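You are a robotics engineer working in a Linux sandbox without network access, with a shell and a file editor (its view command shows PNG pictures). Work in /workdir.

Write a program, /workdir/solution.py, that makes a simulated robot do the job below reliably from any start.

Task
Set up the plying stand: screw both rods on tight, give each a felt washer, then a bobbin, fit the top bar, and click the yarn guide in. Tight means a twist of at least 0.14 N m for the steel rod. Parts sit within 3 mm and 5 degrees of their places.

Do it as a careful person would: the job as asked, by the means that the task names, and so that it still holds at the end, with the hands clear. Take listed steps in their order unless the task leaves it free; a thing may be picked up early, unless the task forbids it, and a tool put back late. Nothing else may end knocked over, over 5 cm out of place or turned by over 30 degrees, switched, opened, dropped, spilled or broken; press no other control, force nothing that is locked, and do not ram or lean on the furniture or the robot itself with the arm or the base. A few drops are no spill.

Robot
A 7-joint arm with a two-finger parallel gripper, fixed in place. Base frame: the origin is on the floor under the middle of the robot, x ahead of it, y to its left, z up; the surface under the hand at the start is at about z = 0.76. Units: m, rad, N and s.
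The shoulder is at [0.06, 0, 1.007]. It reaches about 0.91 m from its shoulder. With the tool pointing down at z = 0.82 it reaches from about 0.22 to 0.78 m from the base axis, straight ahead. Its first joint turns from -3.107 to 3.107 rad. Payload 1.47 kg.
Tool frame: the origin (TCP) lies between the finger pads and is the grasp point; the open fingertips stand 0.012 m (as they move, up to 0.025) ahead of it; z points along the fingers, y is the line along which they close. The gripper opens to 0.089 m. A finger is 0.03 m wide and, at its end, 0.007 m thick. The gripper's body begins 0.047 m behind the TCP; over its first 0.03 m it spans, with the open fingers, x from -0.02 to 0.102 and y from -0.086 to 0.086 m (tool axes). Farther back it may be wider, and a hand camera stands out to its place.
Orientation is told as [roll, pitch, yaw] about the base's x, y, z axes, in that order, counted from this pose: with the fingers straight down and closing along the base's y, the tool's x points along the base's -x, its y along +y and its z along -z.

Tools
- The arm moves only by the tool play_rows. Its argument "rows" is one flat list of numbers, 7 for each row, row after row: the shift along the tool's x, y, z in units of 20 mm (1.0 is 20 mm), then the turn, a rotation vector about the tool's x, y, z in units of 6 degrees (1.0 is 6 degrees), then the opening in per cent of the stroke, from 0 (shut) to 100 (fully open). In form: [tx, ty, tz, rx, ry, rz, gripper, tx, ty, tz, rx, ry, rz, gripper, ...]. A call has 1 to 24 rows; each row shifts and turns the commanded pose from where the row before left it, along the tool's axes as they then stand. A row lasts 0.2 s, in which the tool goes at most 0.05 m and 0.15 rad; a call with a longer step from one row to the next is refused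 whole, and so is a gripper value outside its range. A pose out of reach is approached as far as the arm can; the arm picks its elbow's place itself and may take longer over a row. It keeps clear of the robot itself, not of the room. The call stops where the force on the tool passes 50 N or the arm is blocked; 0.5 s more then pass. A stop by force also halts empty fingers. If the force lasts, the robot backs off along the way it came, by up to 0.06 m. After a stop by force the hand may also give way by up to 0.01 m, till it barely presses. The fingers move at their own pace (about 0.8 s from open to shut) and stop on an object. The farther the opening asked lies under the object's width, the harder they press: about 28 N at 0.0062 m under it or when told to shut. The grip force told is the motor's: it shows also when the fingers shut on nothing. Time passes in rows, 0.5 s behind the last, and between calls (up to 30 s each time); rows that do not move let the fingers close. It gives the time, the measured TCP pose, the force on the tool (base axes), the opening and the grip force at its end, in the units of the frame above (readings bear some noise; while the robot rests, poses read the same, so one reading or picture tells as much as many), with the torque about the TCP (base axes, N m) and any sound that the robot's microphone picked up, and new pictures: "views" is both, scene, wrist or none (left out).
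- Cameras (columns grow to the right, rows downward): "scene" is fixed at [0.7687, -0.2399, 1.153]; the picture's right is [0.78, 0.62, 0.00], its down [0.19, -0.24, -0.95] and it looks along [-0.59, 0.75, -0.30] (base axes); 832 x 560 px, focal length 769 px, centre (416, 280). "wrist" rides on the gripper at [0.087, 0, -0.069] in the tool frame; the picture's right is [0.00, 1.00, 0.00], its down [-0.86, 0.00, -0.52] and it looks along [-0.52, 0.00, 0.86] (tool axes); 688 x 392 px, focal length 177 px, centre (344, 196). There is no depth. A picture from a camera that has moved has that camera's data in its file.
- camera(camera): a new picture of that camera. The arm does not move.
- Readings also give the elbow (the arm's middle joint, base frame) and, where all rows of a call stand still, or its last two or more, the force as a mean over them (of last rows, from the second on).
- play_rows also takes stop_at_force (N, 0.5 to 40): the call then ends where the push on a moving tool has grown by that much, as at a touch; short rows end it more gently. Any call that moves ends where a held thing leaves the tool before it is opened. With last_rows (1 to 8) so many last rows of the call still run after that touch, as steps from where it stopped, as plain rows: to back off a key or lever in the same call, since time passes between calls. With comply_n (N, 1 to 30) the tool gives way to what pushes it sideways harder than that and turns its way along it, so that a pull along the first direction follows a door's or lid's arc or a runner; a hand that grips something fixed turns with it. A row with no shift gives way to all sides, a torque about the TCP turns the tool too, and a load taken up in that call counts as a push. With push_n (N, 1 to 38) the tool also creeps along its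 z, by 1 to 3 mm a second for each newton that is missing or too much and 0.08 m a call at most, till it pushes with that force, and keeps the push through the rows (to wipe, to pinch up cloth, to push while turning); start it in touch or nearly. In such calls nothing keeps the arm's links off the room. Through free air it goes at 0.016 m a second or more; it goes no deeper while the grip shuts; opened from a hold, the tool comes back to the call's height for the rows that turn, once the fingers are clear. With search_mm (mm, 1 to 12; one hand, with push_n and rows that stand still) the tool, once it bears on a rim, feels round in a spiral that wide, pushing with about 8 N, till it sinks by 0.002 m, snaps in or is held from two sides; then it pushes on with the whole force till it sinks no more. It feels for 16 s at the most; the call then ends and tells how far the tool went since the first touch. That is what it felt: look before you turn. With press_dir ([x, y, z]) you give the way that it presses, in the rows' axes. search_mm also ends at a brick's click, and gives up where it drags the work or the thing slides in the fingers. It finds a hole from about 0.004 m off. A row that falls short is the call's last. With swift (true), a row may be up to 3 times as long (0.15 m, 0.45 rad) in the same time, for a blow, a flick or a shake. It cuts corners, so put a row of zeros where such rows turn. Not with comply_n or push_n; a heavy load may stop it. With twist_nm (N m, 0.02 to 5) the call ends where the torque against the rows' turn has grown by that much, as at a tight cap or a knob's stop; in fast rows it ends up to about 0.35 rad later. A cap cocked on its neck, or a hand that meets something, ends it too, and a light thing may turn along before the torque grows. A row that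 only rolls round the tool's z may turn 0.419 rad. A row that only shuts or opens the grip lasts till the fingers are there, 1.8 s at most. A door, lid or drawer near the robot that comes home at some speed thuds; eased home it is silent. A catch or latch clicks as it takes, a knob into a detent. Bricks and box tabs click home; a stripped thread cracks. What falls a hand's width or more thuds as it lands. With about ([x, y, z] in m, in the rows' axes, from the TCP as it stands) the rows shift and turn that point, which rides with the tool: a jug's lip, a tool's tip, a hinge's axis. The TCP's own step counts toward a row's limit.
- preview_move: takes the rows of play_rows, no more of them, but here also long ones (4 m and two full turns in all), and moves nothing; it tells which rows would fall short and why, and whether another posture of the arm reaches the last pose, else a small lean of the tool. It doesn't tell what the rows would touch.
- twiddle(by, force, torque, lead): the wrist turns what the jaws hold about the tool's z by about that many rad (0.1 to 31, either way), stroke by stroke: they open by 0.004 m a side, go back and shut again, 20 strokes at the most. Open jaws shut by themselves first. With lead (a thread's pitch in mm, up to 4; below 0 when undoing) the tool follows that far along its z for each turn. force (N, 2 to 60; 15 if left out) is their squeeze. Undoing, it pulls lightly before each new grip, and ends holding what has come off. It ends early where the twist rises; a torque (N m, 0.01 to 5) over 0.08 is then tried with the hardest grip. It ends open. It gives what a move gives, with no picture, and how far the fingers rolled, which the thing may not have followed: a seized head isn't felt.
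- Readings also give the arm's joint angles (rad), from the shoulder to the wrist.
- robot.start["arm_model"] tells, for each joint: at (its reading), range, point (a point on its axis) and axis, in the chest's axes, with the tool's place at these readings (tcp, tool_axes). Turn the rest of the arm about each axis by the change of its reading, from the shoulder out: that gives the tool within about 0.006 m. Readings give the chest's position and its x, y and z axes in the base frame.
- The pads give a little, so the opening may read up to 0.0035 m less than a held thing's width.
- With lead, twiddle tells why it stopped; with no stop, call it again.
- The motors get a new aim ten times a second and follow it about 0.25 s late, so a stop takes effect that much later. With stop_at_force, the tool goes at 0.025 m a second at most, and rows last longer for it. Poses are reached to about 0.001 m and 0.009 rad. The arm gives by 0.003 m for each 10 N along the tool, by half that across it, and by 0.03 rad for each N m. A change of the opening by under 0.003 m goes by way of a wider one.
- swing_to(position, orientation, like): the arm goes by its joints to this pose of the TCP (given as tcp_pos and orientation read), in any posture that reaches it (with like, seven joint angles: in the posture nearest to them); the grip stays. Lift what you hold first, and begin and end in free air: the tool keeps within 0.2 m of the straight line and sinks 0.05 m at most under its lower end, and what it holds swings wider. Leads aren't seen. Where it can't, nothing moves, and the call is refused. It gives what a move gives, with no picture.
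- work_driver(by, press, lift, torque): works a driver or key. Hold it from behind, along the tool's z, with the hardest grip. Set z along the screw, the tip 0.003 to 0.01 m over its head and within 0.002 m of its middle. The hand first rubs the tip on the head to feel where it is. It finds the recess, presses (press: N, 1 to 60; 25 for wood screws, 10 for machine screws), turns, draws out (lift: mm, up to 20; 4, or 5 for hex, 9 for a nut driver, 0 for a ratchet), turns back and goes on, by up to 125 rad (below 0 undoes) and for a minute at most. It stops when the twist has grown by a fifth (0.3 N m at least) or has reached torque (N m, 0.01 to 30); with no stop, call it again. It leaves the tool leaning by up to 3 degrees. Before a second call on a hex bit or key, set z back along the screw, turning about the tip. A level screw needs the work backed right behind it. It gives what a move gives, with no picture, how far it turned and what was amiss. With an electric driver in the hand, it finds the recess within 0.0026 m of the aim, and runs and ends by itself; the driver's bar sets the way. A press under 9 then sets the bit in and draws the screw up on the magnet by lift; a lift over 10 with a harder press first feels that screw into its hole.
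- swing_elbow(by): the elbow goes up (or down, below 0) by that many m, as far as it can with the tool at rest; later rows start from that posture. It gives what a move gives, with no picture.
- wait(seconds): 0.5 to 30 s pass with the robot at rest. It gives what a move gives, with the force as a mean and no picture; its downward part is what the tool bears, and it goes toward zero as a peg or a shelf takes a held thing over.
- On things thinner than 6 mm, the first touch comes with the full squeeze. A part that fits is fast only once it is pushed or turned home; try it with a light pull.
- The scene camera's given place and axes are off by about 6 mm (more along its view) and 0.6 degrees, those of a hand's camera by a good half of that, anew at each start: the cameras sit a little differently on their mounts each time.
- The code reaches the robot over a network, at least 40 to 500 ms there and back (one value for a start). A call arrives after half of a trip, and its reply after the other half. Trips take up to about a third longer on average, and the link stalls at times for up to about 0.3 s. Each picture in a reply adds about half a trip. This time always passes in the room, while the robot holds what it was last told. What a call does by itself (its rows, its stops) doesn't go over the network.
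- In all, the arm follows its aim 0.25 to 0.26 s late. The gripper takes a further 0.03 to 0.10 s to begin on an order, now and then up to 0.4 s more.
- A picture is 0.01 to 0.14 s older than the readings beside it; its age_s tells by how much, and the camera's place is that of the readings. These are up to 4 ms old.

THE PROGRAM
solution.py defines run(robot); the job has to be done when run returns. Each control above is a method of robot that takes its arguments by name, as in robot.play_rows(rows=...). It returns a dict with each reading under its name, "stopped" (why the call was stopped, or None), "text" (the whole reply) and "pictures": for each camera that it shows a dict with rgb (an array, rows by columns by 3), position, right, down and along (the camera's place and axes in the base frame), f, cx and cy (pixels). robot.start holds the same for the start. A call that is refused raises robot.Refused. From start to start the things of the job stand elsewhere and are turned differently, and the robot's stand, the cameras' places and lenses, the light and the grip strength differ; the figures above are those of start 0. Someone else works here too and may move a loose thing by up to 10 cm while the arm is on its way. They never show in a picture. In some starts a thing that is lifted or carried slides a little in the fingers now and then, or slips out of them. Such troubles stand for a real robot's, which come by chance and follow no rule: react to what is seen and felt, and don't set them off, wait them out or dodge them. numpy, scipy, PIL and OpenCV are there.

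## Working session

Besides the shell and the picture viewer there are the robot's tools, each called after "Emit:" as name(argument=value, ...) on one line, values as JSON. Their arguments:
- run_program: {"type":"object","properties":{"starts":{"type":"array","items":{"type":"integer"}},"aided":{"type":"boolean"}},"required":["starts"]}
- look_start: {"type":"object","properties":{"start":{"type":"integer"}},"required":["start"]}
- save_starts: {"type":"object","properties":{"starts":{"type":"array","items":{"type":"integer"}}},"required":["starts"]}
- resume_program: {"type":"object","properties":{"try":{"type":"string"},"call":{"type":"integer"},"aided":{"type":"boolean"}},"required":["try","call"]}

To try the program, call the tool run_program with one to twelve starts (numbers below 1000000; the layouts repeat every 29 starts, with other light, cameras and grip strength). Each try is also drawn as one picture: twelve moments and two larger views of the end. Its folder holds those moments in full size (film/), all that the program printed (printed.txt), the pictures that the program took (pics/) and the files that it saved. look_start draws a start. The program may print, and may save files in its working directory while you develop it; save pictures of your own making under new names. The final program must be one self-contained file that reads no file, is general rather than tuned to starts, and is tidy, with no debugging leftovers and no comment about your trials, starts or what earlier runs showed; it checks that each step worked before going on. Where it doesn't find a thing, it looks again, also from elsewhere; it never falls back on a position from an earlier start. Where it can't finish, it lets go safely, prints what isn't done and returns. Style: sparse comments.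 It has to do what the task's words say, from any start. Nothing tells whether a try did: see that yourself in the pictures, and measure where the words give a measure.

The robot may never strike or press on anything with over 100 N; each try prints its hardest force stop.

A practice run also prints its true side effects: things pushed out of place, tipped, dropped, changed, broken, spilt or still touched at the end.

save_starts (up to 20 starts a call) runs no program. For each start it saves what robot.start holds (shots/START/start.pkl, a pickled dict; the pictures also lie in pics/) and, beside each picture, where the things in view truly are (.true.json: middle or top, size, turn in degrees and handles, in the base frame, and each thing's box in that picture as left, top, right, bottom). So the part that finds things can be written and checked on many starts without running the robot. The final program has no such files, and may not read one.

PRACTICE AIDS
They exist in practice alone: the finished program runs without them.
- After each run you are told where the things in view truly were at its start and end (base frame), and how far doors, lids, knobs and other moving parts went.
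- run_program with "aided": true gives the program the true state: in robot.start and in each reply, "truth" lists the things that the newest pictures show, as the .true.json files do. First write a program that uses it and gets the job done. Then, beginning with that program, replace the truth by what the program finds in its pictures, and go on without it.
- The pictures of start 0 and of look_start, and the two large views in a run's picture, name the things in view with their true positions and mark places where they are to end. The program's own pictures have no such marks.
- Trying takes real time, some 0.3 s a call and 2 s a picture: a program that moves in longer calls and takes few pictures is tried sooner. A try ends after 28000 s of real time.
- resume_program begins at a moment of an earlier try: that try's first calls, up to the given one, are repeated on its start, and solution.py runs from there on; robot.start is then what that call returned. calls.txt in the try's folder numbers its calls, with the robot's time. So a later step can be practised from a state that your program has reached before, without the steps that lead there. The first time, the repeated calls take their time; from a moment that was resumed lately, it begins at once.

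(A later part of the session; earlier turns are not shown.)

```bash
cd /workdir && ls -la . src dev && wc -l src/* && cat dev/build.sh && cat src/a_geometry.py src/b_parts.py src/c_arm.py
```

```text
.:
total 92
drwxr-xr-x 11 agent agent  4096 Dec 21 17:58 .
drwxr-xr-x 22 root  root   4096 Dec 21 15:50 ..
drwxr-xr-x  2 agent agent  4096 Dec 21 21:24 __pycache__
-rw-r--r--  1 agent agent   342 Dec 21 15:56 crop.py
drwxr-xr-x  2 agent agent  4096 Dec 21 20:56 dev
-rw-r--r--  1 agent agent   473 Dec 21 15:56 mont.py
drwxr-xr-x  6 agent agent  4096 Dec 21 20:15 old
drwxr-xr-x  2 agent agent  4096 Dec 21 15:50 pics
drwxr-xr-x 99 agent agent  4096 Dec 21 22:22 runs
drwxr-xr-x 31 agent agent  4096 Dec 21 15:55 shots
-rw-r--r--  1 agent agent 10085 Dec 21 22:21 solution.py
drwxr-xr-x  2 agent agent  4096 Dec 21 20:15 src
drwxr-xr-x  3 agent agent  4096 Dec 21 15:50 start0
-rw-r--r--  1 agent agent   761 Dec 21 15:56 summ.py
-rw-r--r--  1 agent agent 23867 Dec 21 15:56 summ.txt
drwxr-xr-x  2 agent agent  4096 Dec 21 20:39 v

dev:
total 58604
drwxr-xr-x  2 agent agent     4096 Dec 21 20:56 .
drwxr-xr-x 11 agent agent     4096 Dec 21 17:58 ..
-rw-r--r--  1 agent agent      626 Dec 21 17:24 basemoves.py
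-rwxr-xr-x  1 agent agent      168 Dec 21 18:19 build.sh
-rw-r--r--  1 agent agent     1365 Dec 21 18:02 calib.py
-rw-r--r--  1 agent agent      826 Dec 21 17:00 data.py
-rw-r--r--  1 agent agent     1400 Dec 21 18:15 det1.py
-rw-r--r--  1 agent agent     1396 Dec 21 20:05 dropeval.py
-rw-r--r--  1 agent agent 59808457 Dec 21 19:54 drops.pkl
-rw-r--r--  1 agent agent     1541 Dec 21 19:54 dropset.py
-rw-r--r--  1 agent agent      507 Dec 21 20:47 dropshow.py
-rw-r--r--  1 agent agent     1073 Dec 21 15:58 e1.py
-rw-r--r--  1 agent agent     1690 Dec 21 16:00 e2.py
-rw-r--r--  1 agent agent     1601 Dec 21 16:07 e3.py
-rw-r--r--  1 agent agent     1331 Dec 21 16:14 e4.py
-rw-r--r--  1 agent agent     1282 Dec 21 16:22 e5.py
-rw-r--r--  1 agent agent     3006 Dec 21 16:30 e6.py
-rw-r--r--  1 agent agent     1452 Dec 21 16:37 e7.py
-rw-r--r--  1 agent agent      175 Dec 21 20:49 ed.py
-rw-r--r--  1 agent agent     3698 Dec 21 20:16 fake.py
-rw-r--r--  1 agent agent     2662 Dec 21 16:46 feas.py
-rw-r--r--  1 agent agent     1685 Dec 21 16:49 feas2.py
-rw-r--r--  1 agent agent     1726 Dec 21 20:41 feas3.py
-rw-r--r--  1 agent agent     1184 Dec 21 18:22 g1.py
-rw-r--r--  1 agent agent     1310 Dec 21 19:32 held.py
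-rw-r--r--  1 agent agent     1386 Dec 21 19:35 heldeval.py
-rw-r--r--  1 agent agent     1380 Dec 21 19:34 heldset.py
-rw-r--r--  1 agent agent     4253 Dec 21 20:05 hook.py
-rwxr-xr-x  1 agent agent      102 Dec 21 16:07 last.sh
-rw-r--r--  1 agent agent     1643 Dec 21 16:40 lay.py
-rw-r--r--  1 agent agent      352 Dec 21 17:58 lib.py
-rw-r--r--  1 agent agent      409 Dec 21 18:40 looks.py
-rw-r--r--  1 agent agent     2279 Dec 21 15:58 m0.py
-rw-r--r--  1 agent agent     3874 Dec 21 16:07 m1.py
-rw-r--r--  1 agent agent     3459 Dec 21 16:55 m2.py
-rw-r--r--  1 agent agent     1005 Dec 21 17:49 moves.py
-rw-r--r--  1 agent agent      684 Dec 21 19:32 ov.py
-rw-r--r--  1 agent agent     1056 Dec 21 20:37 plan_all.py
-rw-r--r--  1 agent agent     1237 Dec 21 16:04 rect.py
-rw-r--r--  1 agent agent     3912 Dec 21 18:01 replay1.py
-rw-r--r--  1 agent agent     1513 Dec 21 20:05 rl.py
-rw-r--r--  1 agent agent     1234 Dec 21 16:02 sil.py
-rw-r--r--  1 agent agent     1033 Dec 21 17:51 tight.py
-rw-r--r--  1 agent agent      742 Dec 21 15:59 tile.py
-rw-r--r--  1 agent agent      498 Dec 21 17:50 tr.py
-rw-r--r--  1 agent agent      987 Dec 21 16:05 truth.py
-rw-r--r--  1 agent agent     4086 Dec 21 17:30 truthscene.py
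-rw-r--r--  1 agent agent     2024 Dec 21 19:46 x_drop.py
-rw-r--r--  1 agent agent     1864 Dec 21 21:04 x_drop2.py

src:
total 88
drwxr-xr-x  2 agent agent  4096 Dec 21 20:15 .
drwxr-xr-x 11 agent agent  4096 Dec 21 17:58 ..
-rw-r--r--  1 agent agent  9334 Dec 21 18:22 a_geometry.py
-rw-r--r--  1 agent agent  7268 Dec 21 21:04 b_parts.py
-rw-r--r--  1 agent agent  3096 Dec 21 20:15 c_arm.py
-rw-r--r--  1 agent agent  5146 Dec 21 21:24 d1_view.py
-rw-r--r--  1 agent agent  8157 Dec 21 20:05 d2_tracker.py
-rw-r--r--  1 agent agent 11242 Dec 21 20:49 d3_scene.py
-rw-r--r--  1 agent agent 15470 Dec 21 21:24 e1_handling.py
-rw-r--r--  1 agent agent 11184 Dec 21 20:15 e2_job.py
  215 src/a_geometry.py
  167 src/b_parts.py
   75 src/c_arm.py
   95 src/d1_view.py
  159 src/d2_tracker.py
  217 src/d3_scene.py
  334 src/e1_handling.py
  249 src/e2_job.py
 1511 total
#!/bin/sh
cd /workdir
case "$1" in
 spy) cat src/[a-e]*.py dev/hook.py > solution.py;;
 final) cat src/[a-e]*.py > solution.py;;
esac
python3 -m py_compile solution.py
"""Set up the plying stand: rods, felt washers, bobbins, top bar and yarn guide."""
from dataclasses import dataclass, replace
from functools import partial

import cv2
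import numpy as np
from scipy import linalg, ndimage
from scipy.spatial.transform import Rotation

rad = np.radians
UP = np.array([0.0, 0.0, 1.0])
FLIP = np.diag([1.0, -1.0, -1.0])
SHOULDER = np.array([0.06, 0.0])

TABLE = 0.76
BASE_TOP = 0.789
STUD_TOP = 0.798
FOOT_TOP = 0.805
ROD_SHOULDER = 0.924
ROD_TOP = 0.945
STUDS = ((0.05, 0.016), (-0.05, 0.016))
SOCKET = (0.0, -0.036)


class Trouble(Exception):
    """A step did not go as planned."""


def wrap(angle):
    return (angle + np.pi) % (2 * np.pi) - np.pi


def spin(angle):
    c, s = np.cos(angle), np.sin(angle)
    return np.array([[c, -s], [s, c]])


def bearing(points):
    points = np.asarray(points)
    return np.arctan2(points[..., 1] - SHOULDER[1], points[..., 0] - SHOULDER[0])


def lookout(side, radius=0.47, turn=0.0):
    """A pose high over the table, at this bearing, from which the hand camera sees the work."""
    return np.r_[SHOULDER + radius * np.array([np.cos(side), np.sin(side)]), 1.1, side + turn, 0, -0.35]


# A pose is [x, y, z, heading, roll, tilt] of the TCP. The heading points to the camera's
# side of the hand, and a positive tilt leans the hand back to that side.
def axes_of(poses):
    angles = np.asarray(poses)[..., 3:]
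    return Rotation.from_euler("ZXY", angles.reshape(-1, 3)).as_matrix().reshape(*angles.shape, 3) @ FLIP


def pose_for(point, grip, heading, tilt=0.0, roll=0.0):
    """The poses that put the tool-frame point grip at point."""
    angles = np.stack(np.broadcast_arrays(heading, roll, tilt), -1).astype(float)
    poses = np.concatenate([np.zeros_like(angles), angles], -1)
    poses[..., :3] = point - axes_of(poses) @ grip
    return poses


def hold_for(grip, tilt, height):
    """A part's place in the tool frame when it is gripped upright, at this height on it."""
    local = np.eye(4)
    local[:3, :3] = axes_of([0, 0, 0, 0, 0, tilt]).T
    local[:3, 3] = grip - height * local[:3, 2]
    return local


def holding(local, point, headings, rolls=0.0):
    """The poses in which a part held at local stands on point, turned and rolled so."""
    angles = np.stack(np.broadcast_arrays(headings, rolls), -1).reshape(-1, 2)
    axes = Rotation.from_euler("ZX", angles).as_matrix() @ local[:3, :3].T
    return np.column_stack([point - axes @ local[:3, 3], Rotation.from_matrix(axes @ FLIP).as_euler("ZXY")])


def swivel(poses):
    """The heading as the wrist has it: counted from straight away from the robot."""
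    return wrap(poses[..., 3] - bearing(poses))


def raised(poses, height):
    return poses + np.r_[0, 0, height, 0, 0, 0]


def swung(poses, angles, limit=np.inf):
    """The poses swung round the robot by these angles, and drawn in to a distance of limit."""
    side = bearing(poses) + angles
    radius = np.minimum(limit, np.linalg.norm(poses[:, :2] - SHOULDER, axis=1))
    return np.column_stack([SHOULDER[0] + radius * np.cos(side), SHOULDER[1] + radius * np.sin(side),
                            poses[:, 2], poses[:, 3] + angles, poses[:, 4:]])


def between(keys, step=0.04, turn=0.12):
    """Poses along the key poses, swinging round the robot so that the wrist stays in range."""
    keys = np.array(keys, float)
    side = np.unwrap(bearing(keys))
    polar = np.column_stack([side, np.linalg.norm(keys[:, :2] - SHOULDER, axis=1), keys[:, 2],
                             wrap(keys[:, 3] - side), keys[:, 4:]])
    path = [polar[:1]]
    for a, b in zip(polar, polar[1:]):
        d = b - a
        length = np.linalg.norm([d[0] * max(a[1], b[1]), d[1], d[2]])
        count = int(np.ceil(max(length / step, np.linalg.norm([d[0] + d[3], d[4], d[5]]) / turn) - 1e-6))
        path.append(np.linspace(a, b, count + 1)[1:])
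    side, radius, z, heading, roll, tilt = np.vstack(path).T
    return np.column_stack([SHOULDER[0] + radius * np.cos(side), SHOULDER[1] + radius * np.sin(side),
                            z, side + heading, roll, tilt])


class Kinematics:
    """How comfortably the arm reaches poses with its elbow up."""

    FREE = [0, 1, 3, 4, 5, 6]

    def __init__(self, start):
        model = start["arm_model"]
        chest = np.array(start["chest position"])
        self.at, self.axis = np.array(model["at"]), np.array(model["axis"])
        self.point, self.tcp = np.array(model["point"]) + chest, np.array(model["tcp"]) + chest
        self.tool = np.array(model["tool_axes"]).T

    def forward(self, q):
        turn, shift = np.tile(np.eye(3), (len(q), 1, 1)), np.zeros((len(q), 3))
        axes, points = [], []
        for j in range(7):
            axes.append(turn @ self.axis[j])
            points.append(turn @ self.point[j] + shift)
            joint = Rotation.from_rotvec(axes[j] * (q[:, j:j + 1] - self.at[j])).as_matrix()
            turn, shift = joint @ turn, np.einsum("nij,nj->ni", joint, shift - points[j]) + points[j]
        tcp = turn @ self.tcp + shift
        jacobian = np.stack([np.hstack([np.cross(a, tcp - p), a]) for a, p in zip(axes, points)], -1)
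        return tcp, turn @ self.tool, jacobian

    def solve(self, poses):
        side, axes = bearing(poses), axes_of(poses)
        q = np.tile([0.0, 0.4, 0.0, 1.5, 0.0, 1.3, 0.0], (len(poses), 1))
        q[:, 0], q[:, 6] = side, wrap(side - poses[:, 3])
        for _ in range(14):
            tcp, tool, jacobian = self.forward(q)
            error = np.hstack([poses[:, :3] - tcp,
                               Rotation.from_matrix(axes @ tool.transpose(0, 2, 1)).as_rotvec()])
            j = jacobian[:, :, self.FREE]
            jt = j.transpose(0, 2, 1)
            step = np.linalg.solve(jt @ j + 1e-4 * np.eye(6), jt @ error[..., None])[..., 0]
            q[:, self.FREE] += step / np.maximum(1, np.abs(step).max(1, keepdims=True) / 0.5)
        return q, np.linalg.norm(error, axis=1) < 0.002

    def room(self, poses):
        """Joint travel left before a stretched elbow, a straight wrist or a limit (rad)."""
        q, solved = self.solve(poses.reshape(-1, 6))
        left = np.min([q[:, 3] - 0.42, 2.95 - q[:, 3], 2.6 - np.abs(q[:, 4]), q[:, 5] - 0.15,
                       2.9 - q[:, 5], 2.95 - np.abs(q[:, 6])], axis=0)
        return np.where(solved, left, -1.0).reshape(poses.shape[:-1])


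def fingertip(gap):
    return np.interp(gap, [0.022, 0.038, 0.058, 0.089], [0.025, 0.024, 0.0212, 0.012])


def prism(outline, half_width):
    """Points on the sides of an extruded polygon, as (across, along the extrusion, z)."""
    corners = np.array(outline, float)
    edge = np.vstack([np.linspace(a, b, int(np.linalg.norm(b - a) / 9) + 2)[1:]
                      for a, b in zip(corners, np.roll(corners, -1, 0))])
    layers = np.linspace(-half_width, half_width, 2 * int(half_width / 9) + 3)
    return np.array([(u, v, z) for u, z in edge for v in layers]) / 1000


def hand_pieces(gap):
    """The surfaces of the fingers, body, plug, camera and wrist in the tool frame."""
    half, tip = 500 * gap, 1000 * fingertip(gap)
    finger = prism([(half, tip), (half + 7, tip), (half + 14, tip - 25), (half + 22, tip - 45),
                    (51 + 0.78 * half, -38 - 0.6 * half), (50, -90), (half, tip - 45)], 15)[:, [1, 0, 2]]
    ring = np.linspace(0, 2 * np.pi, 24, endpoint=False)
    wrist = [np.column_stack([r * np.cos(ring), r * np.sin(ring), 0 * ring + z])
             for r, z in ((0.045, -0.15), (0.05, -0.175), (0.08, -0.2), (0.125, -0.25))]
    return [finger, finger * [1, -1, 1],
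            prism([(-22, -47), (22, -47), (36, -145), (-36, -145)], 50),
            prism([(-33, -80), (-55, -80), (-55, -120), (-33, -120)], 16),
            prism([(75, -83), (96, -66), (107, -85), (86, -101), (36, -130), (36, -118)], 14),
            *wrist]


def hand_points(gap):
    return np.vstack(hand_pieces(gap))


def block(centre, top, radius=0.0, half=(0.0, 0.0), yaw=0.0):
    """An obstacle: a rounded rectangle that stands on the table."""
    return [centre[0], centre[1], yaw, half[0], half[1], radius, top]


def clearance(poses, points, blocks, enough=0.04):
    """The least distance from the tool-frame points to the obstacles, for each pose."""
    flat = poses.reshape(-1, 6)
    cloud = (points @ axes_of(flat).transpose(0, 2, 1) + flat[:, None, :3]).astype(np.float32)
    least = np.full(cloud.shape[:2], enough, np.float32)
    for x, y, yaw, half_x, half_y, radius, top in blocks:
        span = np.hypot(half_x, half_y) + radius + enough
        near = (cloud[..., 2] < top + enough) & (np.abs(cloud[..., 0] - x) < span)
        p = cloud[near]
        local = np.abs((p[:, :2] - (x, y)) @ spin(yaw)) - (half_x, half_y)
        aside = np.linalg.norm(np.maximum(local, 0), axis=1) + np.minimum(local.max(1), 0) - radius
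        above = p[:, 2] - top
        distance = np.where((aside > 0) & (above > 0), np.hypot(aside, above), np.maximum(aside, above))
        least[near] = np.minimum(least[near], distance)
    return least.min(1).reshape(poses.shape[:-1])


def pad_point(tilt, gap, depth):
    """The point between the pads that leaves their lowest corner depth below it."""
    x = np.clip(0.02 * np.sin(tilt), -0.006, 0.006)
    return np.array([x, 0, fingertip(gap) - (depth - (0.015 - abs(x)) * abs(np.sin(tilt))) / np.cos(tilt)])


@dataclass
class Solid:
    """An upright cylinder or box in a part's frame.

    The cue is the colour that marks it out. Of its outline the pictures are searched for the
    top, the bottom, the sides, and the crease between the top face and the near side.
    """
    low: float
    high: float
    radius: float = 0.0
    half: tuple = (0.0, 0.0)
    at: tuple = (0.0, 0.0)
    cue: str = ""
    edges: str = "top bottom sides"

    def rim(self):
        """Points round the solid, their outward normals and their spacing."""
        if self.radius:
            turn = np.linspace(0, 2 * np.pi, 36, endpoint=False)
            normals = np.column_stack([np.cos(turn), np.sin(turn)])
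            return self.at + self.radius * normals, normals, self.radius * turn[1]
        points, normals = [], []
        for normal in np.array([(1, 0), (0, 1), (-1, 0), (0, -1)]):
            reach = np.abs(normal[::-1]) @ self.half - 0.006
            for along in np.linspace(-reach, reach, int(2 * reach / 0.004) + 1):
                points.append(normal * self.half + along * normal[::-1])
                normals.append(normal)
        return np.array(points) + self.at, np.array(normals, float), 0.004

    def shell(self):
        points = self.rim()[0][::3]
        return np.vstack([np.column_stack([points, np.full(len(points), z)]) for z in (self.low, self.high)])

    def outline(self, eye):
        """The edges that show from eye, as rows of point, tangent, outward normal and spacing."""
        points, normals, spacing = self.rim()
        facing = np.sum((eye[:2] - points) * normals, axis=1) > 0
        above = eye[2] > self.high
        rims = {"top": (self.high, facing != above), "crease": (self.high, facing & above),
                "bottom": (self.low, facing != (eye[2] < self.low))}
        rows = [(*p, z, -n[1] * spacing, n[0] * spacing, 0, *n, 0)
                for name, (z, shown) in rims.items() if name in self.edges
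                for p, n in zip(points[shown], normals[shown])]
        towards = eye[:2] - self.at
        if "sides" in self.edges and 0 < self.radius < np.linalg.norm(towards):
            heights = np.arange(self.low + 0.002, self.high - 0.001, 0.004)
            for sign in (-1, 1):
                n = spin(sign * np.arccos(self.radius / np.linalg.norm(towards))) @ towards / np.linalg.norm(towards)
                rows += [(*(self.at + self.radius * n), z, 0, 0, 0.004, *n, 0) for z in heights]
        return np.reshape(rows, (-1, 3, 3))

    def hides(self, eye, points):
        """Whether the solid stands between the eye and these points, or nearly so."""
        ray = points - eye
        slab = (np.array([[self.low], [self.high]]) - eye[2]) / (ray[:, 2] + 1e-9)
        enter, leave = np.maximum(slab.min(0), 0), np.minimum(slab.max(0), 1 - 0.002 / np.linalg.norm(ray, axis=1))
        nearest = ray[:, :2] @ (self.at - eye[:2]) / (np.sum(ray[:, :2] ** 2, axis=1) + 1e-12)
        passes = eye[:2] + np.stack([enter, np.clip(nearest, enter, leave), leave])[..., None] * ray[:, :2]
        aside = np.linalg.norm(np.maximum(np.abs(passes - self.at) - self.half, 0), axis=-1).min(0)
        return (enter < leave) & (aside < self.radius + 0.0015)


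def disc(height, radius, at=(0.0, 0.0), cue="dark"):
    return Solid(height, height, radius, at=at, cue=cue, edges="top crease")


SOLIDS = {
    "base": [Solid(0, 0.029, half=(0.1, 0.055), cue="wood", edges="top crease"),
             disc(0.029, 0.0093, SOCKET, "brass"), disc(0.029, 0.0048, SOCKET),
             *[Solid(0.029, 0.038, 0.004, at=stud) for stud in STUDS]],
    "board": [Solid(0, 0.018, half=(0.055, 0.085), cue="bright", edges="top crease")],
    "rod": [disc(0.0153, 0.0122, cue="brass"), Solid(0.0007, 0.0155, 0.0122, cue="dull", edges="bottom sides"),
            Solid(0.016, 0.135, 0.005), Solid(0.135, 0.156, 0.003)],
    "washer": [Solid(0.0005, 0.0055, 0.0187, cue="red")],
    "bobbin": [Solid(0.0925, 0.0995, 0.0288, cue="pale"), Solid(0.008, 0.092, 0.0244, cue="purple", edges="sides"),
               Solid(0.0005, 0.0072, 0.0288, cue="pale")],
    "bar": [Solid(0, 0.014, half=(0.068, 0.011), cue="bright", edges="top crease"),
            disc(0.014, 0.0037, (-0.05, 0)), disc(0.014, 0.0037, (0.05, 0))],
    "guide": [Solid(0.015, 0.066, 0.009, cue="red", edges="bottom sides"),
              Solid(0, 0.014, 0.004), Solid(0.066, 0.092, 0.0105)],
}
LYING_SOLIDS = {
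    "rod": [Solid(0.0007, 0.0155, 0.0122, cue="brass"), Solid(0.016, 0.135, 0.005, cue="steel", edges="sides"),
            Solid(0.135, 0.156, 0.003, cue="steel", edges="top sides")],
    "bobbin": SOLIDS["bobbin"],
    "guide": [SOLIDS["guide"][0], Solid(0, 0.014, 0.004, cue="brass", edges="bottom sides"), SOLIDS["guide"][2]],
}
HAND = "hand"


def placement(x, y, z, yaw=0.0):
    matrix = np.eye(4)
    matrix[:2, :2], matrix[:3, 3] = spin(yaw), (x, y, z)
    return matrix


def yaw_of(matrix):
    return np.arctan2(matrix[1, 0], matrix[0, 0])


def lean_of(matrix, headings):
    """How far a frame's z axis leans towards these headings."""
    x, y, z = matrix[:3, 2]
    return np.arctan2(x * np.cos(headings) + y * np.sin(headings), z)


def apply(matrix, points):
    return np.asarray(points) @ matrix[:3, :3].T + matrix[:3, 3]


@dataclass
class Seat:
    """A place for a part on a holder, or on the table if that is None. The heights are those
    of the part's underside when it sits, and when it begins to engage."""
    holder: object
    at: tuple
    height: float
    entry: float


@dataclass(eq=False)
class Part:
    """A thing and its place on its holder: another thing, the hand, or none if it is loose.

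    It came from its home and belongs on its goal. It is askew if it may lean on something.
    """
    kind: str
    holder: object = None
    local: np.ndarray = None
    askew: bool = False
    home: Seat = None
    goal: Seat = None

    @property
    def lying(self):
        loose = self.holder is None and self.local is not None
        return loose and self.kind in LYING_SOLIDS and self.local[2, 2] < 0.7

    @property
    def solids(self):
        return (LYING_SOLIDS if self.lying else SOLIDS)[self.kind]

    @property
    def height(self):
        return max(solid.high for solid in self.solids)

    def shell(self):
        return np.vstack([solid.shell() for solid in self.solids])

    def faces(self, lying):
        """The level shapes by which the part is sought from above."""
        if not lying:
            return SOLIDS[self.kind][:1]
        solids = LYING_SOLIDS[self.kind][:2]
        return [Solid(0, solids[0].radius, half=(solid.radius, (solid.high - solid.low) / 2),
                      at=(0, (self.height - solid.high - solid.low) / 2), cue=solid.cue) for solid in solids]

    def resting(self, x, y, ground, yaw, lying):
        """The part's frame when it rests there on level ground, upright or on its side."""
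        if not lying:
            return placement(x, y, ground, yaw)
        rise, slope = (0.0086, rad(3.6)) if self.kind == "rod" else (SOLIDS[self.kind][0].radius, 0)
        middle = placement(x, y, ground + rise)
        middle[:3, :3] = Rotation.from_euler("ZX", (yaw, np.pi / 2 + slope)).as_matrix()
        return middle @ placement(0, 0, -self.height / 2)


class Arm:
    """The robot's moves, in terms of poses, and its latest readings."""

    STROKE = 0.089

    def __init__(self, robot):
        self.robot = robot
        self.kinematics = Kinematics(robot.start)
        self.opening = self.STROKE
        self.sounds = ""
        self.read(robot.start)

    def read(self, reply):
        self.reply = reply
        self.axes = Rotation.from_euler("xyz", reply["orientation"]).as_matrix() @ np.diag([-1.0, 1, -1])
        self.pose = np.r_[reply["tcp_pos"], Rotation.from_matrix(self.axes @ FLIP).as_euler("ZXY")]
        self.tool = np.vstack([np.column_stack([self.axes, self.pose[:3]]), (0, 0, 0, 1)])
        self.gap = reply["finger_gap"]
        self.sounds += str(reply.get("heard", ""))

    @property
    def clicked(self):
        return self.sounds.rfind("snap") > self.sounds.rfind("pop")

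    @property
    def down(self):
        return (self.axes.T @ -UP).tolist()

    def at(self, point):
        return self.pose[:3] + self.axes @ point

    def play(self, path, **options):
        """Follows the path from its first pose on; False if the call was stopped."""
        axes = axes_of(path)
        back = axes[:-1].transpose(0, 2, 1)
        shift = np.einsum("nij,nj->ni", back, np.diff(path[:, :3], axis=0)) / 0.02
        turn = Rotation.from_matrix(back @ axes[1:]).as_rotvec() / rad(6)
        rows = np.column_stack([shift, turn, np.full(len(shift), 100 * self.opening / self.STROKE)])
        for first in range(0, len(rows), 24):
            self.read(self.robot.play_rows(rows=rows[first:first + 24].ravel().tolist(), **options))
            if self.reply["stopped"]:
                return False
        return True

    def shift(self, by, step=0.02, **options):
        count = max(1, int(np.ceil(np.linalg.norm(by) / step)))
        return self.play(np.linspace(self.pose, self.pose + np.r_[by, 0, 0, 0], count + 1), **options)

    def settle(self, pose):
        """Makes up the last small error exactly, in the present posture."""
        if (np.linalg.norm(pose[:3] - self.pose[:3]) > 0.02
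                or Rotation.from_matrix(axes_of(pose).T @ self.axes).magnitude() > 0.15):
            raise Trouble("the hand did not get to its place")
        self.swing(pose, self.reply["joint angles"])

    def swing(self, pose, like):
        orientation = Rotation.from_matrix(axes_of(pose) @ np.diag([-1.0, 1, -1])).as_euler("xyz")
        self.read(self.robot.swing_to(position=pose[:3].tolist(), orientation=orientation.tolist(), like=list(like)))

    def grip(self, opening):
        self.opening = opening
        self.play(np.array([self.pose, self.pose]))

    def press(self, force):
        """Presses down, feeling round for a hole."""
        self.play(np.array([self.pose] * 3), push_n=force, search_mm=4, press_dir=self.down)

    def rest(self):
        self.read(self.robot.wait(seconds=0.5))

    def twist(self, point):
        """The torque on the hand about the vertical through point."""
        return self.reply["ft_torque"][2] + np.cross(self.pose[:3] - point, self.reply["ft_force"])[2]
```

```bash
cd /workdir && cat src/e1_handling.py
```

```text
@dataclass
class Grasp:
    """How a part is taken: the grip's height on it and its width there, the opening to come
    with, how far the pads reach below the grip, the lift that must be in reach, the hand's
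    tilt with the part upright, the part's lean as it is taken, and how much narrower it may read."""
    height: float
    width: float
    opening: float
    depth: float
    lift: float
    tilt: float = 0.0
    lean: float = 0.0
    give: float = 0.004

    @property
    def point(self):
        return pad_point(self.tilt + self.lean, self.width, self.depth)

    @property
    def hold(self):
        return hold_for(self.point, self.tilt, self.height)

    def tilted(self, *degrees, **changes):
        return [replace(self, tilt=tilt, **changes) for tilt in rad(degrees)]

    def sideways(self, *degrees, **changes):
        return [replace(grasp, lean=-np.sign(grasp.tilt) * np.pi / 2) for grasp in self.tilted(*degrees, **changes)]


SHAFT = Grasp(0.127, 0.010, 0.030, 0.024, 0.10)
FOOT = Grasp(0.013, 0.025, 0.040, 0.0105, 0.10, rad(39))
RING = Grasp(0.0815, 0.021, 0.031, 0.022, 0.07, give=0.019)
GRASPS = {
    "rod": SHAFT.tilted(0, -12, -20, -28, -36),
    "washer": Grasp(0.003, 0.038, 0.052, 0.0075, 0.10).tilted(0, -12, -20, -28),
    "bobbin": Grasp(0.096, 0.058, 0.076, 0.024, 0.12).tilted(0, -12, -20, -28),
    "bar": Grasp(0.009, 0.022, 0.036, 0.0065, 0.10).tilted(0, -10, 10, -20, 20, -30, -36),
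    "guide": RING.tilted(10, -10, 20, -20) + RING.tilted(10, -10, 0, -5, 5, -8, depth=0.011),
}
LYING_GRASPS = {
    "rod": [grasp for height in (0.075, 0.1) for grasp in
            Grasp(height, 0.010, 0.024, 0.0075, 0.07).sideways(-55, 50, -68, 62, -80, -87)],
    "bobbin": Grasp(0.065, 0.049, 0.070, 0.018, 0.07).sideways(-55, 50, -68, -80, -87),
    "guide": [grasp for height in (0.055, 0.035) for grasp in
              Grasp(height, 0.018, 0.030, 0.0075, 0.07).sideways(-55, 50, -68, -80)],
}
HEADINGS = rad(np.arange(-175, 180, 5))
PITCH = 0.00125
TURN = 2 * np.pi
TIGHT = 0.14
HOVER = 0.035

# Ways across: how far out they may run, and by what angle they step aside at the ends.
DETOURS = [(0.9, 0), (0.62, 0), (0.54, 0), (0.46, 0), (0.58, 0.12), (0.58, -0.12), (0.58, 0.22), (0.58, -0.22)]
# Rounds of viewpoints: degrees aside of the work's bearing, distance out, degrees of turn.
VIEWPOINTS = [[(-12, 0.5, 70), (0, 0.47, 0), (12, 0.5, -70)],
              [(32, 0.52, 0), (0, 0.58, 0), (-32, 0.52, 0)],
              [(-22, 0.38, 0), (22, 0.38, 0), (0, 0.5, 130)]]


def grasps_for(part):
    if part.lying:
        return LYING_GRASPS[part.kind]
    return [grasp if part.holder else replace(grasp, depth=min(grasp.depth, grasp.height - 0.0005))
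            for grasp in GRASPS[part.kind]]


class Handling:
    """Looking, carrying, taking and inserting, for any of the parts."""

    def __init__(self, robot):
        self.arm = Arm(robot)
        self.scene = Scene(robot, self.arm)
        self.side = work_bearing(robot.start)
        self.grasp = self.source = None
        self.failed = []

    def survey(self, parts):
        """Looks over the table, from ever other places, till these parts are accounted for."""
        arm, scene = self.arm, self.scene
        for viewpoints in VIEWPOINTS:
            views = []
            for aside, radius, turn in viewpoints:
                pose = lookout(self.side + rad(aside), radius, rad(turn))
                if scene.view or arm.pose[2] < ROD_TOP + 0.07:
                    self.travel(pose)
                else:
                    arm.swing(pose, arm.kinematics.solve(pose[None])[0][0].tolist())
                views.append(scene.snap())
            parts = scene.account(views, lookout(self.side, 0.55), parts)
            if not parts:
                return
        raise Trouble(f"the {parts[0].kind} is nowhere to be seen")

    def beyond(self):
        """The far side of the table as an obstacle: other things stand there."""
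        outward = spin(self.side)[:, 0]
        homes = [self.scene.spot(part.home, 0)[:2] for part in self.scene.parts if part.home]
        far = np.max(np.array([*homes, self.scene.base.local[:2, 3]]) @ outward)
        return block((far + 0.35) * outward, TABLE + 0.1, half=(0.3, 1), yaw=self.side)

    def merit(self, poses, grasp, lift, without=()):
        """Above zero where the hand has room and reach, 1 where it has plenty of both."""
        room = self.arm.kinematics.room
        reach = np.minimum(room(poses) - 0.05, room(raised(poses, lift)))
        blocks = self.scene.blocks(without) + ([self.beyond()] if grasp.lean else [])
        space = clearance(poses, hand_points(grasp.opening), blocks) - 0.002
        return np.minimum(np.tanh(reach / 0.3), np.tanh(space / 0.01))

    def highest(self, pose, level):
        """The pose raised towards level, as far as the arm reaches."""
        ladder = np.linspace(pose, raised(pose, max(0, level - pose[2])), 24)
        return ladder[max(0, np.cumprod(self.arm.kinematics.room(raised(ladder, 0.008)) > 0.03).sum() - 1)]

    def travel(self, goal, opening=None):
        """Goes to the goal over the top of everything, or round it where reach demands that."""
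        arm, held = self.arm, self.scene.held
        points = hand_points(max(arm.gap, opening or 0))
        if held:
            points = np.vstack([points, apply(held.local, held.shell())])
        level = ROD_TOP + HOVER - (points @ axes_of([arm.pose, goal]).transpose(0, 2, 1))[..., 2].min()
        tops = np.array([self.highest(arm.pose, level), self.highest(goal, level)])
        best, route, blocks = 0.003, None, self.scene.blocks()
        for limit, aside in DETOURS:
            steps = swung(tops, aside * (tops[:, 2] < level - 0.01))
            vias = swung(steps, 0, limit)
            vias[:, 2] = np.maximum(vias[:, 2], level)
            if limit < 0.8:
                vias[:, 4:] = arm.pose[4:] * bool(held)
            keys = [tops[0], steps[0], *vias, steps[1], tops[1]]
            path = between(keys, step=0.015)
            if arm.kinematics.room(path)[1:].min(initial=1) > 0:
                space = clearance(path, points, blocks, 0.025).min()
                if space > best + 0.001:
                    best, route = space, keys
                if space > 0.02:
                    break
        if route is None:
            raise Trouble("no free way for the hand")
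        clear = arm.play(between([arm.pose, *route[:3]]))
        arm.opening = opening or arm.opening
        if not (clear and arm.play(between([arm.pose, *route[3:], goal]))):
            raise Trouble("the arm was stopped on its way")
        arm.settle(goal)

    def descend(self, point, goal, force=4):
        """Lowers a tool-frame point onto the goal, easing off sideways rubs; gives the height left."""
        arm = self.arm
        for _ in range(12):
            before = arm.at(point)
            way = np.clip(goal - before, (-0.001, -0.001, -1), (0.001, 0.001, 0))
            if arm.shift(way, step=0.005, stop_at_force=force) or arm.clicked or before[2] - arm.at(point)[2] < 0.001:
                break
        return arm.at(point)[2] - goal[2]

    def pick_options(self, part, grasp):
        """The poses in which the part could be taken so, and their merits."""
        frame = self.scene.frame(part)
        point = apply(frame, grasp.height * UP)
        headings, rolls = bearing(point) + HEADINGS, 0.0
        if part.kind == "bar":
            headings, rolls = yaw_of(frame) + rad([[0], [180]]), rad([0, -6, 6, -12, 12])
        if part.kind == "guide" or part.lying:
            headings = yaw_of(frame) + rad([-90, 90])
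        poses = pose_for(point, grasp.point, headings, grasp.tilt + lean_of(frame, headings), rolls).reshape(-1, 6)
        slant = np.abs(axes_of(poses)[:, :, 1] @ frame[:3, 2])
        merits = self.merit(poses, grasp, grasp.lift, (part, *self.scene.under(point))) - 2 * slant
        for pose in self.failed:
            merits[np.all(np.abs(wrap(poses - pose)) < (0.012, 0.012, 0.012, 0.5, 0.05, 0.05), axis=1)] /= 2
        return poses, merits

    def choose_grasp(self, part, placing):
        """The grasp that serves best both for taking the part and for placing it."""
        best, choice = 0, None
        for rank, grasp in enumerate(grasps_for(part)):
            if best > 0.95 ** rank:
                break
            merit = 0.95 ** rank * min(self.pick_options(part, grasp)[1].max(), placing(grasp))
            if merit > best:
                best, choice = merit, grasp
        if choice is None:
            raise Trouble(f"no way to take the {part.kind} to its place")
        return choice

    def reach_round(self, part, grasp, pose):
        """Brings the open fingers down on both sides of the part, by sight."""
        arm, scene = self.arm, self.scene
        yaw = yaw_of(scene.frame(part))

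        def spot():
            return apply(scene.frame(part), grasp.height * UP)

        self.travel(raised(pose, min(grasp.lift, part.height - grasp.height + grasp.depth + 0.025)), grasp.opening)
        scene.look()
        if scene.misses(scene.root(part) if part.kind == "rod" else part):
            raise Trouble(f"the {part.kind} is not where it was")
        heading = pose[3] + wrap(yaw_of(scene.frame(part)) - yaw)
        arm.settle(pose_for(np.r_[spot()[:2], arm.at(grasp.point)[2]], grasp.point, heading, pose[5], pose[4]))
        if self.descend(grasp.point, spot(), 3) > 0.004:
            raise Trouble(f"the hand met something near the {part.kind}")
        scene.look()
        error = spot() - arm.at(grasp.point)
        if np.linalg.norm(error) > 0.006:
            raise Trouble(f"the {part.kind} is not between the fingers")
        if np.linalg.norm(error) > 0.001:
            arm.shift(error, stop_at_force=5)

    def shut(self, part):
        self.arm.grip(0)
        if not self.grips():
            raise Trouble(f"the fingers missed the {part.kind}")

    def grips(self):
        return self.grasp.width - self.grasp.give < self.arm.gap < self.grasp.width + 0.003

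    def pick(self, part, placing):
        self.grasp = self.choose_grasp(part, placing)
        poses, merits = self.pick_options(part, self.grasp)
        self.failed.append(poses[merits.argmax()])
        self.reach_round(part, self.grasp, self.failed[-1])
        self.shut(part)
        self.source, self.failed, self.arm.sounds = self.arm.pose, [], ""
        self.scene.take(part, self.grasp.height)
        self.arm.shift(0.03 * UP, step=0.008)
        self.check_hold()
        self.scene.look()
        self.scene.shake(0.7)

    def check_hold(self):
        if not self.grips():
            raise Trouble(f"the {self.scene.held.kind} slipped out of the fingers")

    def place_poses(self, hold, seat, height, turns=None, rolls=0.0):
        """Poses that put a held part's underside at height over a seat, turned so against its holder."""
        point = self.scene.spot(seat, height)
        headings = bearing(point) + HEADINGS if turns is None else yaw_of(self.scene.frame(seat.holder)) + turns
        return holding(hold, point, headings, rolls)

    def present(self, seat, turn, roll=0.0):
        """Holds the part just over the entry to its seat, aligned by sight."""
        arm, scene = self.arm, self.scene
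        part = scene.held

        def over(gap):
            return self.place_poses(part.local, seat, seat.entry + gap, turn, roll)[0]

        goal = over(HOVER)
        if np.linalg.norm(goal[:2] - arm.pose[:2]) > 0.015 or np.abs(wrap(goal - arm.pose)[3:]).max() > 0.1:
            self.travel(self.highest(over(0.015), goal[2]))
        if arm.pose[2] > over(0.011)[2]:
            self.check_hold()
            scene.look()
            arm.settle(np.r_[over(0)[:2], arm.pose[2], over(0)[3:]])
            if self.descend(part.local[:3, 3], scene.spot(seat, seat.entry + 0.008), 3) > 0.002:
                scene.feel(seat.entry)
        arm.shift(max(0, over(0.008)[2] - arm.pose[2]) * UP, step=0.01)
        self.check_hold()
        scene.look()
        if seat.holder and scene.misses(seat.holder):
            self.survey([seat.holder])
            raise Trouble(f"the {seat.holder.kind} is not where it was")
        arm.settle(over(0.003))

    def lower(self, seat, end, force=4):
        """Lowers the held part into a seat, down to end or till it bears; gives the height it got to."""
        scene = self.scene
        height = end + self.descend(scene.held.local[:3, 3], scene.spot(seat, end), force)
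        self.check_hold()
        if height > seat.entry - 0.002:
            scene.feel(seat.entry)
        if seat.holder:
            scene.jog(seat.holder, 0.7)
        scene.shake(0.4)
        return height

    def insert(self, seat, end, turn, roll=0.0):
        """Threads the held part into a seat down to end, trying around where it catches."""
        offsets = [(0, 0)] * 2 + [spin(angle) @ (0.0011, 0) for angle in rad([0, 180, 60, 240, 120, 300])]
        for offset in offsets:
            aim = replace(seat, at=np.add(seat.at, offset))
            self.present(aim, turn, roll)
            if self.lower(aim, end) < end + np.clip((seat.entry - end) / 2, 0.0035, 0.012):
                return
        raise Trouble(f"the {self.scene.held.kind} does not go on")

    def fit(self, part, seat, end, options):
        """Takes the part and inserts it in the best of the poses that options gives; gives its turn."""
        if part.holder is not HAND:
            self.pick(part, lambda grasp: options(grasp, grasp.hold)[1].max())
        poses, merits = options(self.grasp, part.local)
        upright = axes_of(poses[merits.argmax()]) @ part.local[:3, :3]
        heading, roll, _ = Rotation.from_matrix(upright).as_euler("ZXY")
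        turn = heading - yaw_of(self.scene.frame(seat.holder))
        self.insert(seat, end if abs(roll) < 0.06 else seat.entry - 0.007, turn, roll)
        return turn

    def release(self, seat, yaw=0.0):
        self.arm.grip(self.grasp.opening)
        self.scene.seat(self.scene.held, seat, yaw)

    def stand_up(self, part):
        """Sets a part that has fallen over back upright, where it came from."""
        def options(grasp, hold):
            poses = self.place_poses(hold, part.home, part.home.height)
            return poses, self.merit(poses, grasp, 0.07, (part,))

        self.release(part.home, self.fit(part, part.home, part.home.height - 0.002, options) + np.pi / 2)

    def recover(self, part):
        """Frees the hand unless it still holds the part, and takes stock of the table."""
        arm, scene = self.arm, self.scene
        if part is scene.held and not self.grips():
            if arm.gap > 0.002:
                scene.slide(0.03)
                self.let_go()
            part.holder = part.local = None
        if not scene.held:
            self.let_go()
            self.survey(scene.bodies() + [part] * (part.holder is not scene.base and part not in scene.bodies()))

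    def let_go(self):
        """Sets down what the hand holds where it was taken, and opens the fingers."""
        arm, scene = self.arm, self.scene
        if scene.held:
            self.travel(raised(self.source, 0.04))
            self.descend(np.zeros(3), self.source[:3], 3)
            scene.held.local, scene.held.holder = scene.frame(scene.held), None
        if not arm.opening:
            arm.grip(self.grasp.opening)

    def withdraw(self):
        self.travel(lookout(self.side))
```

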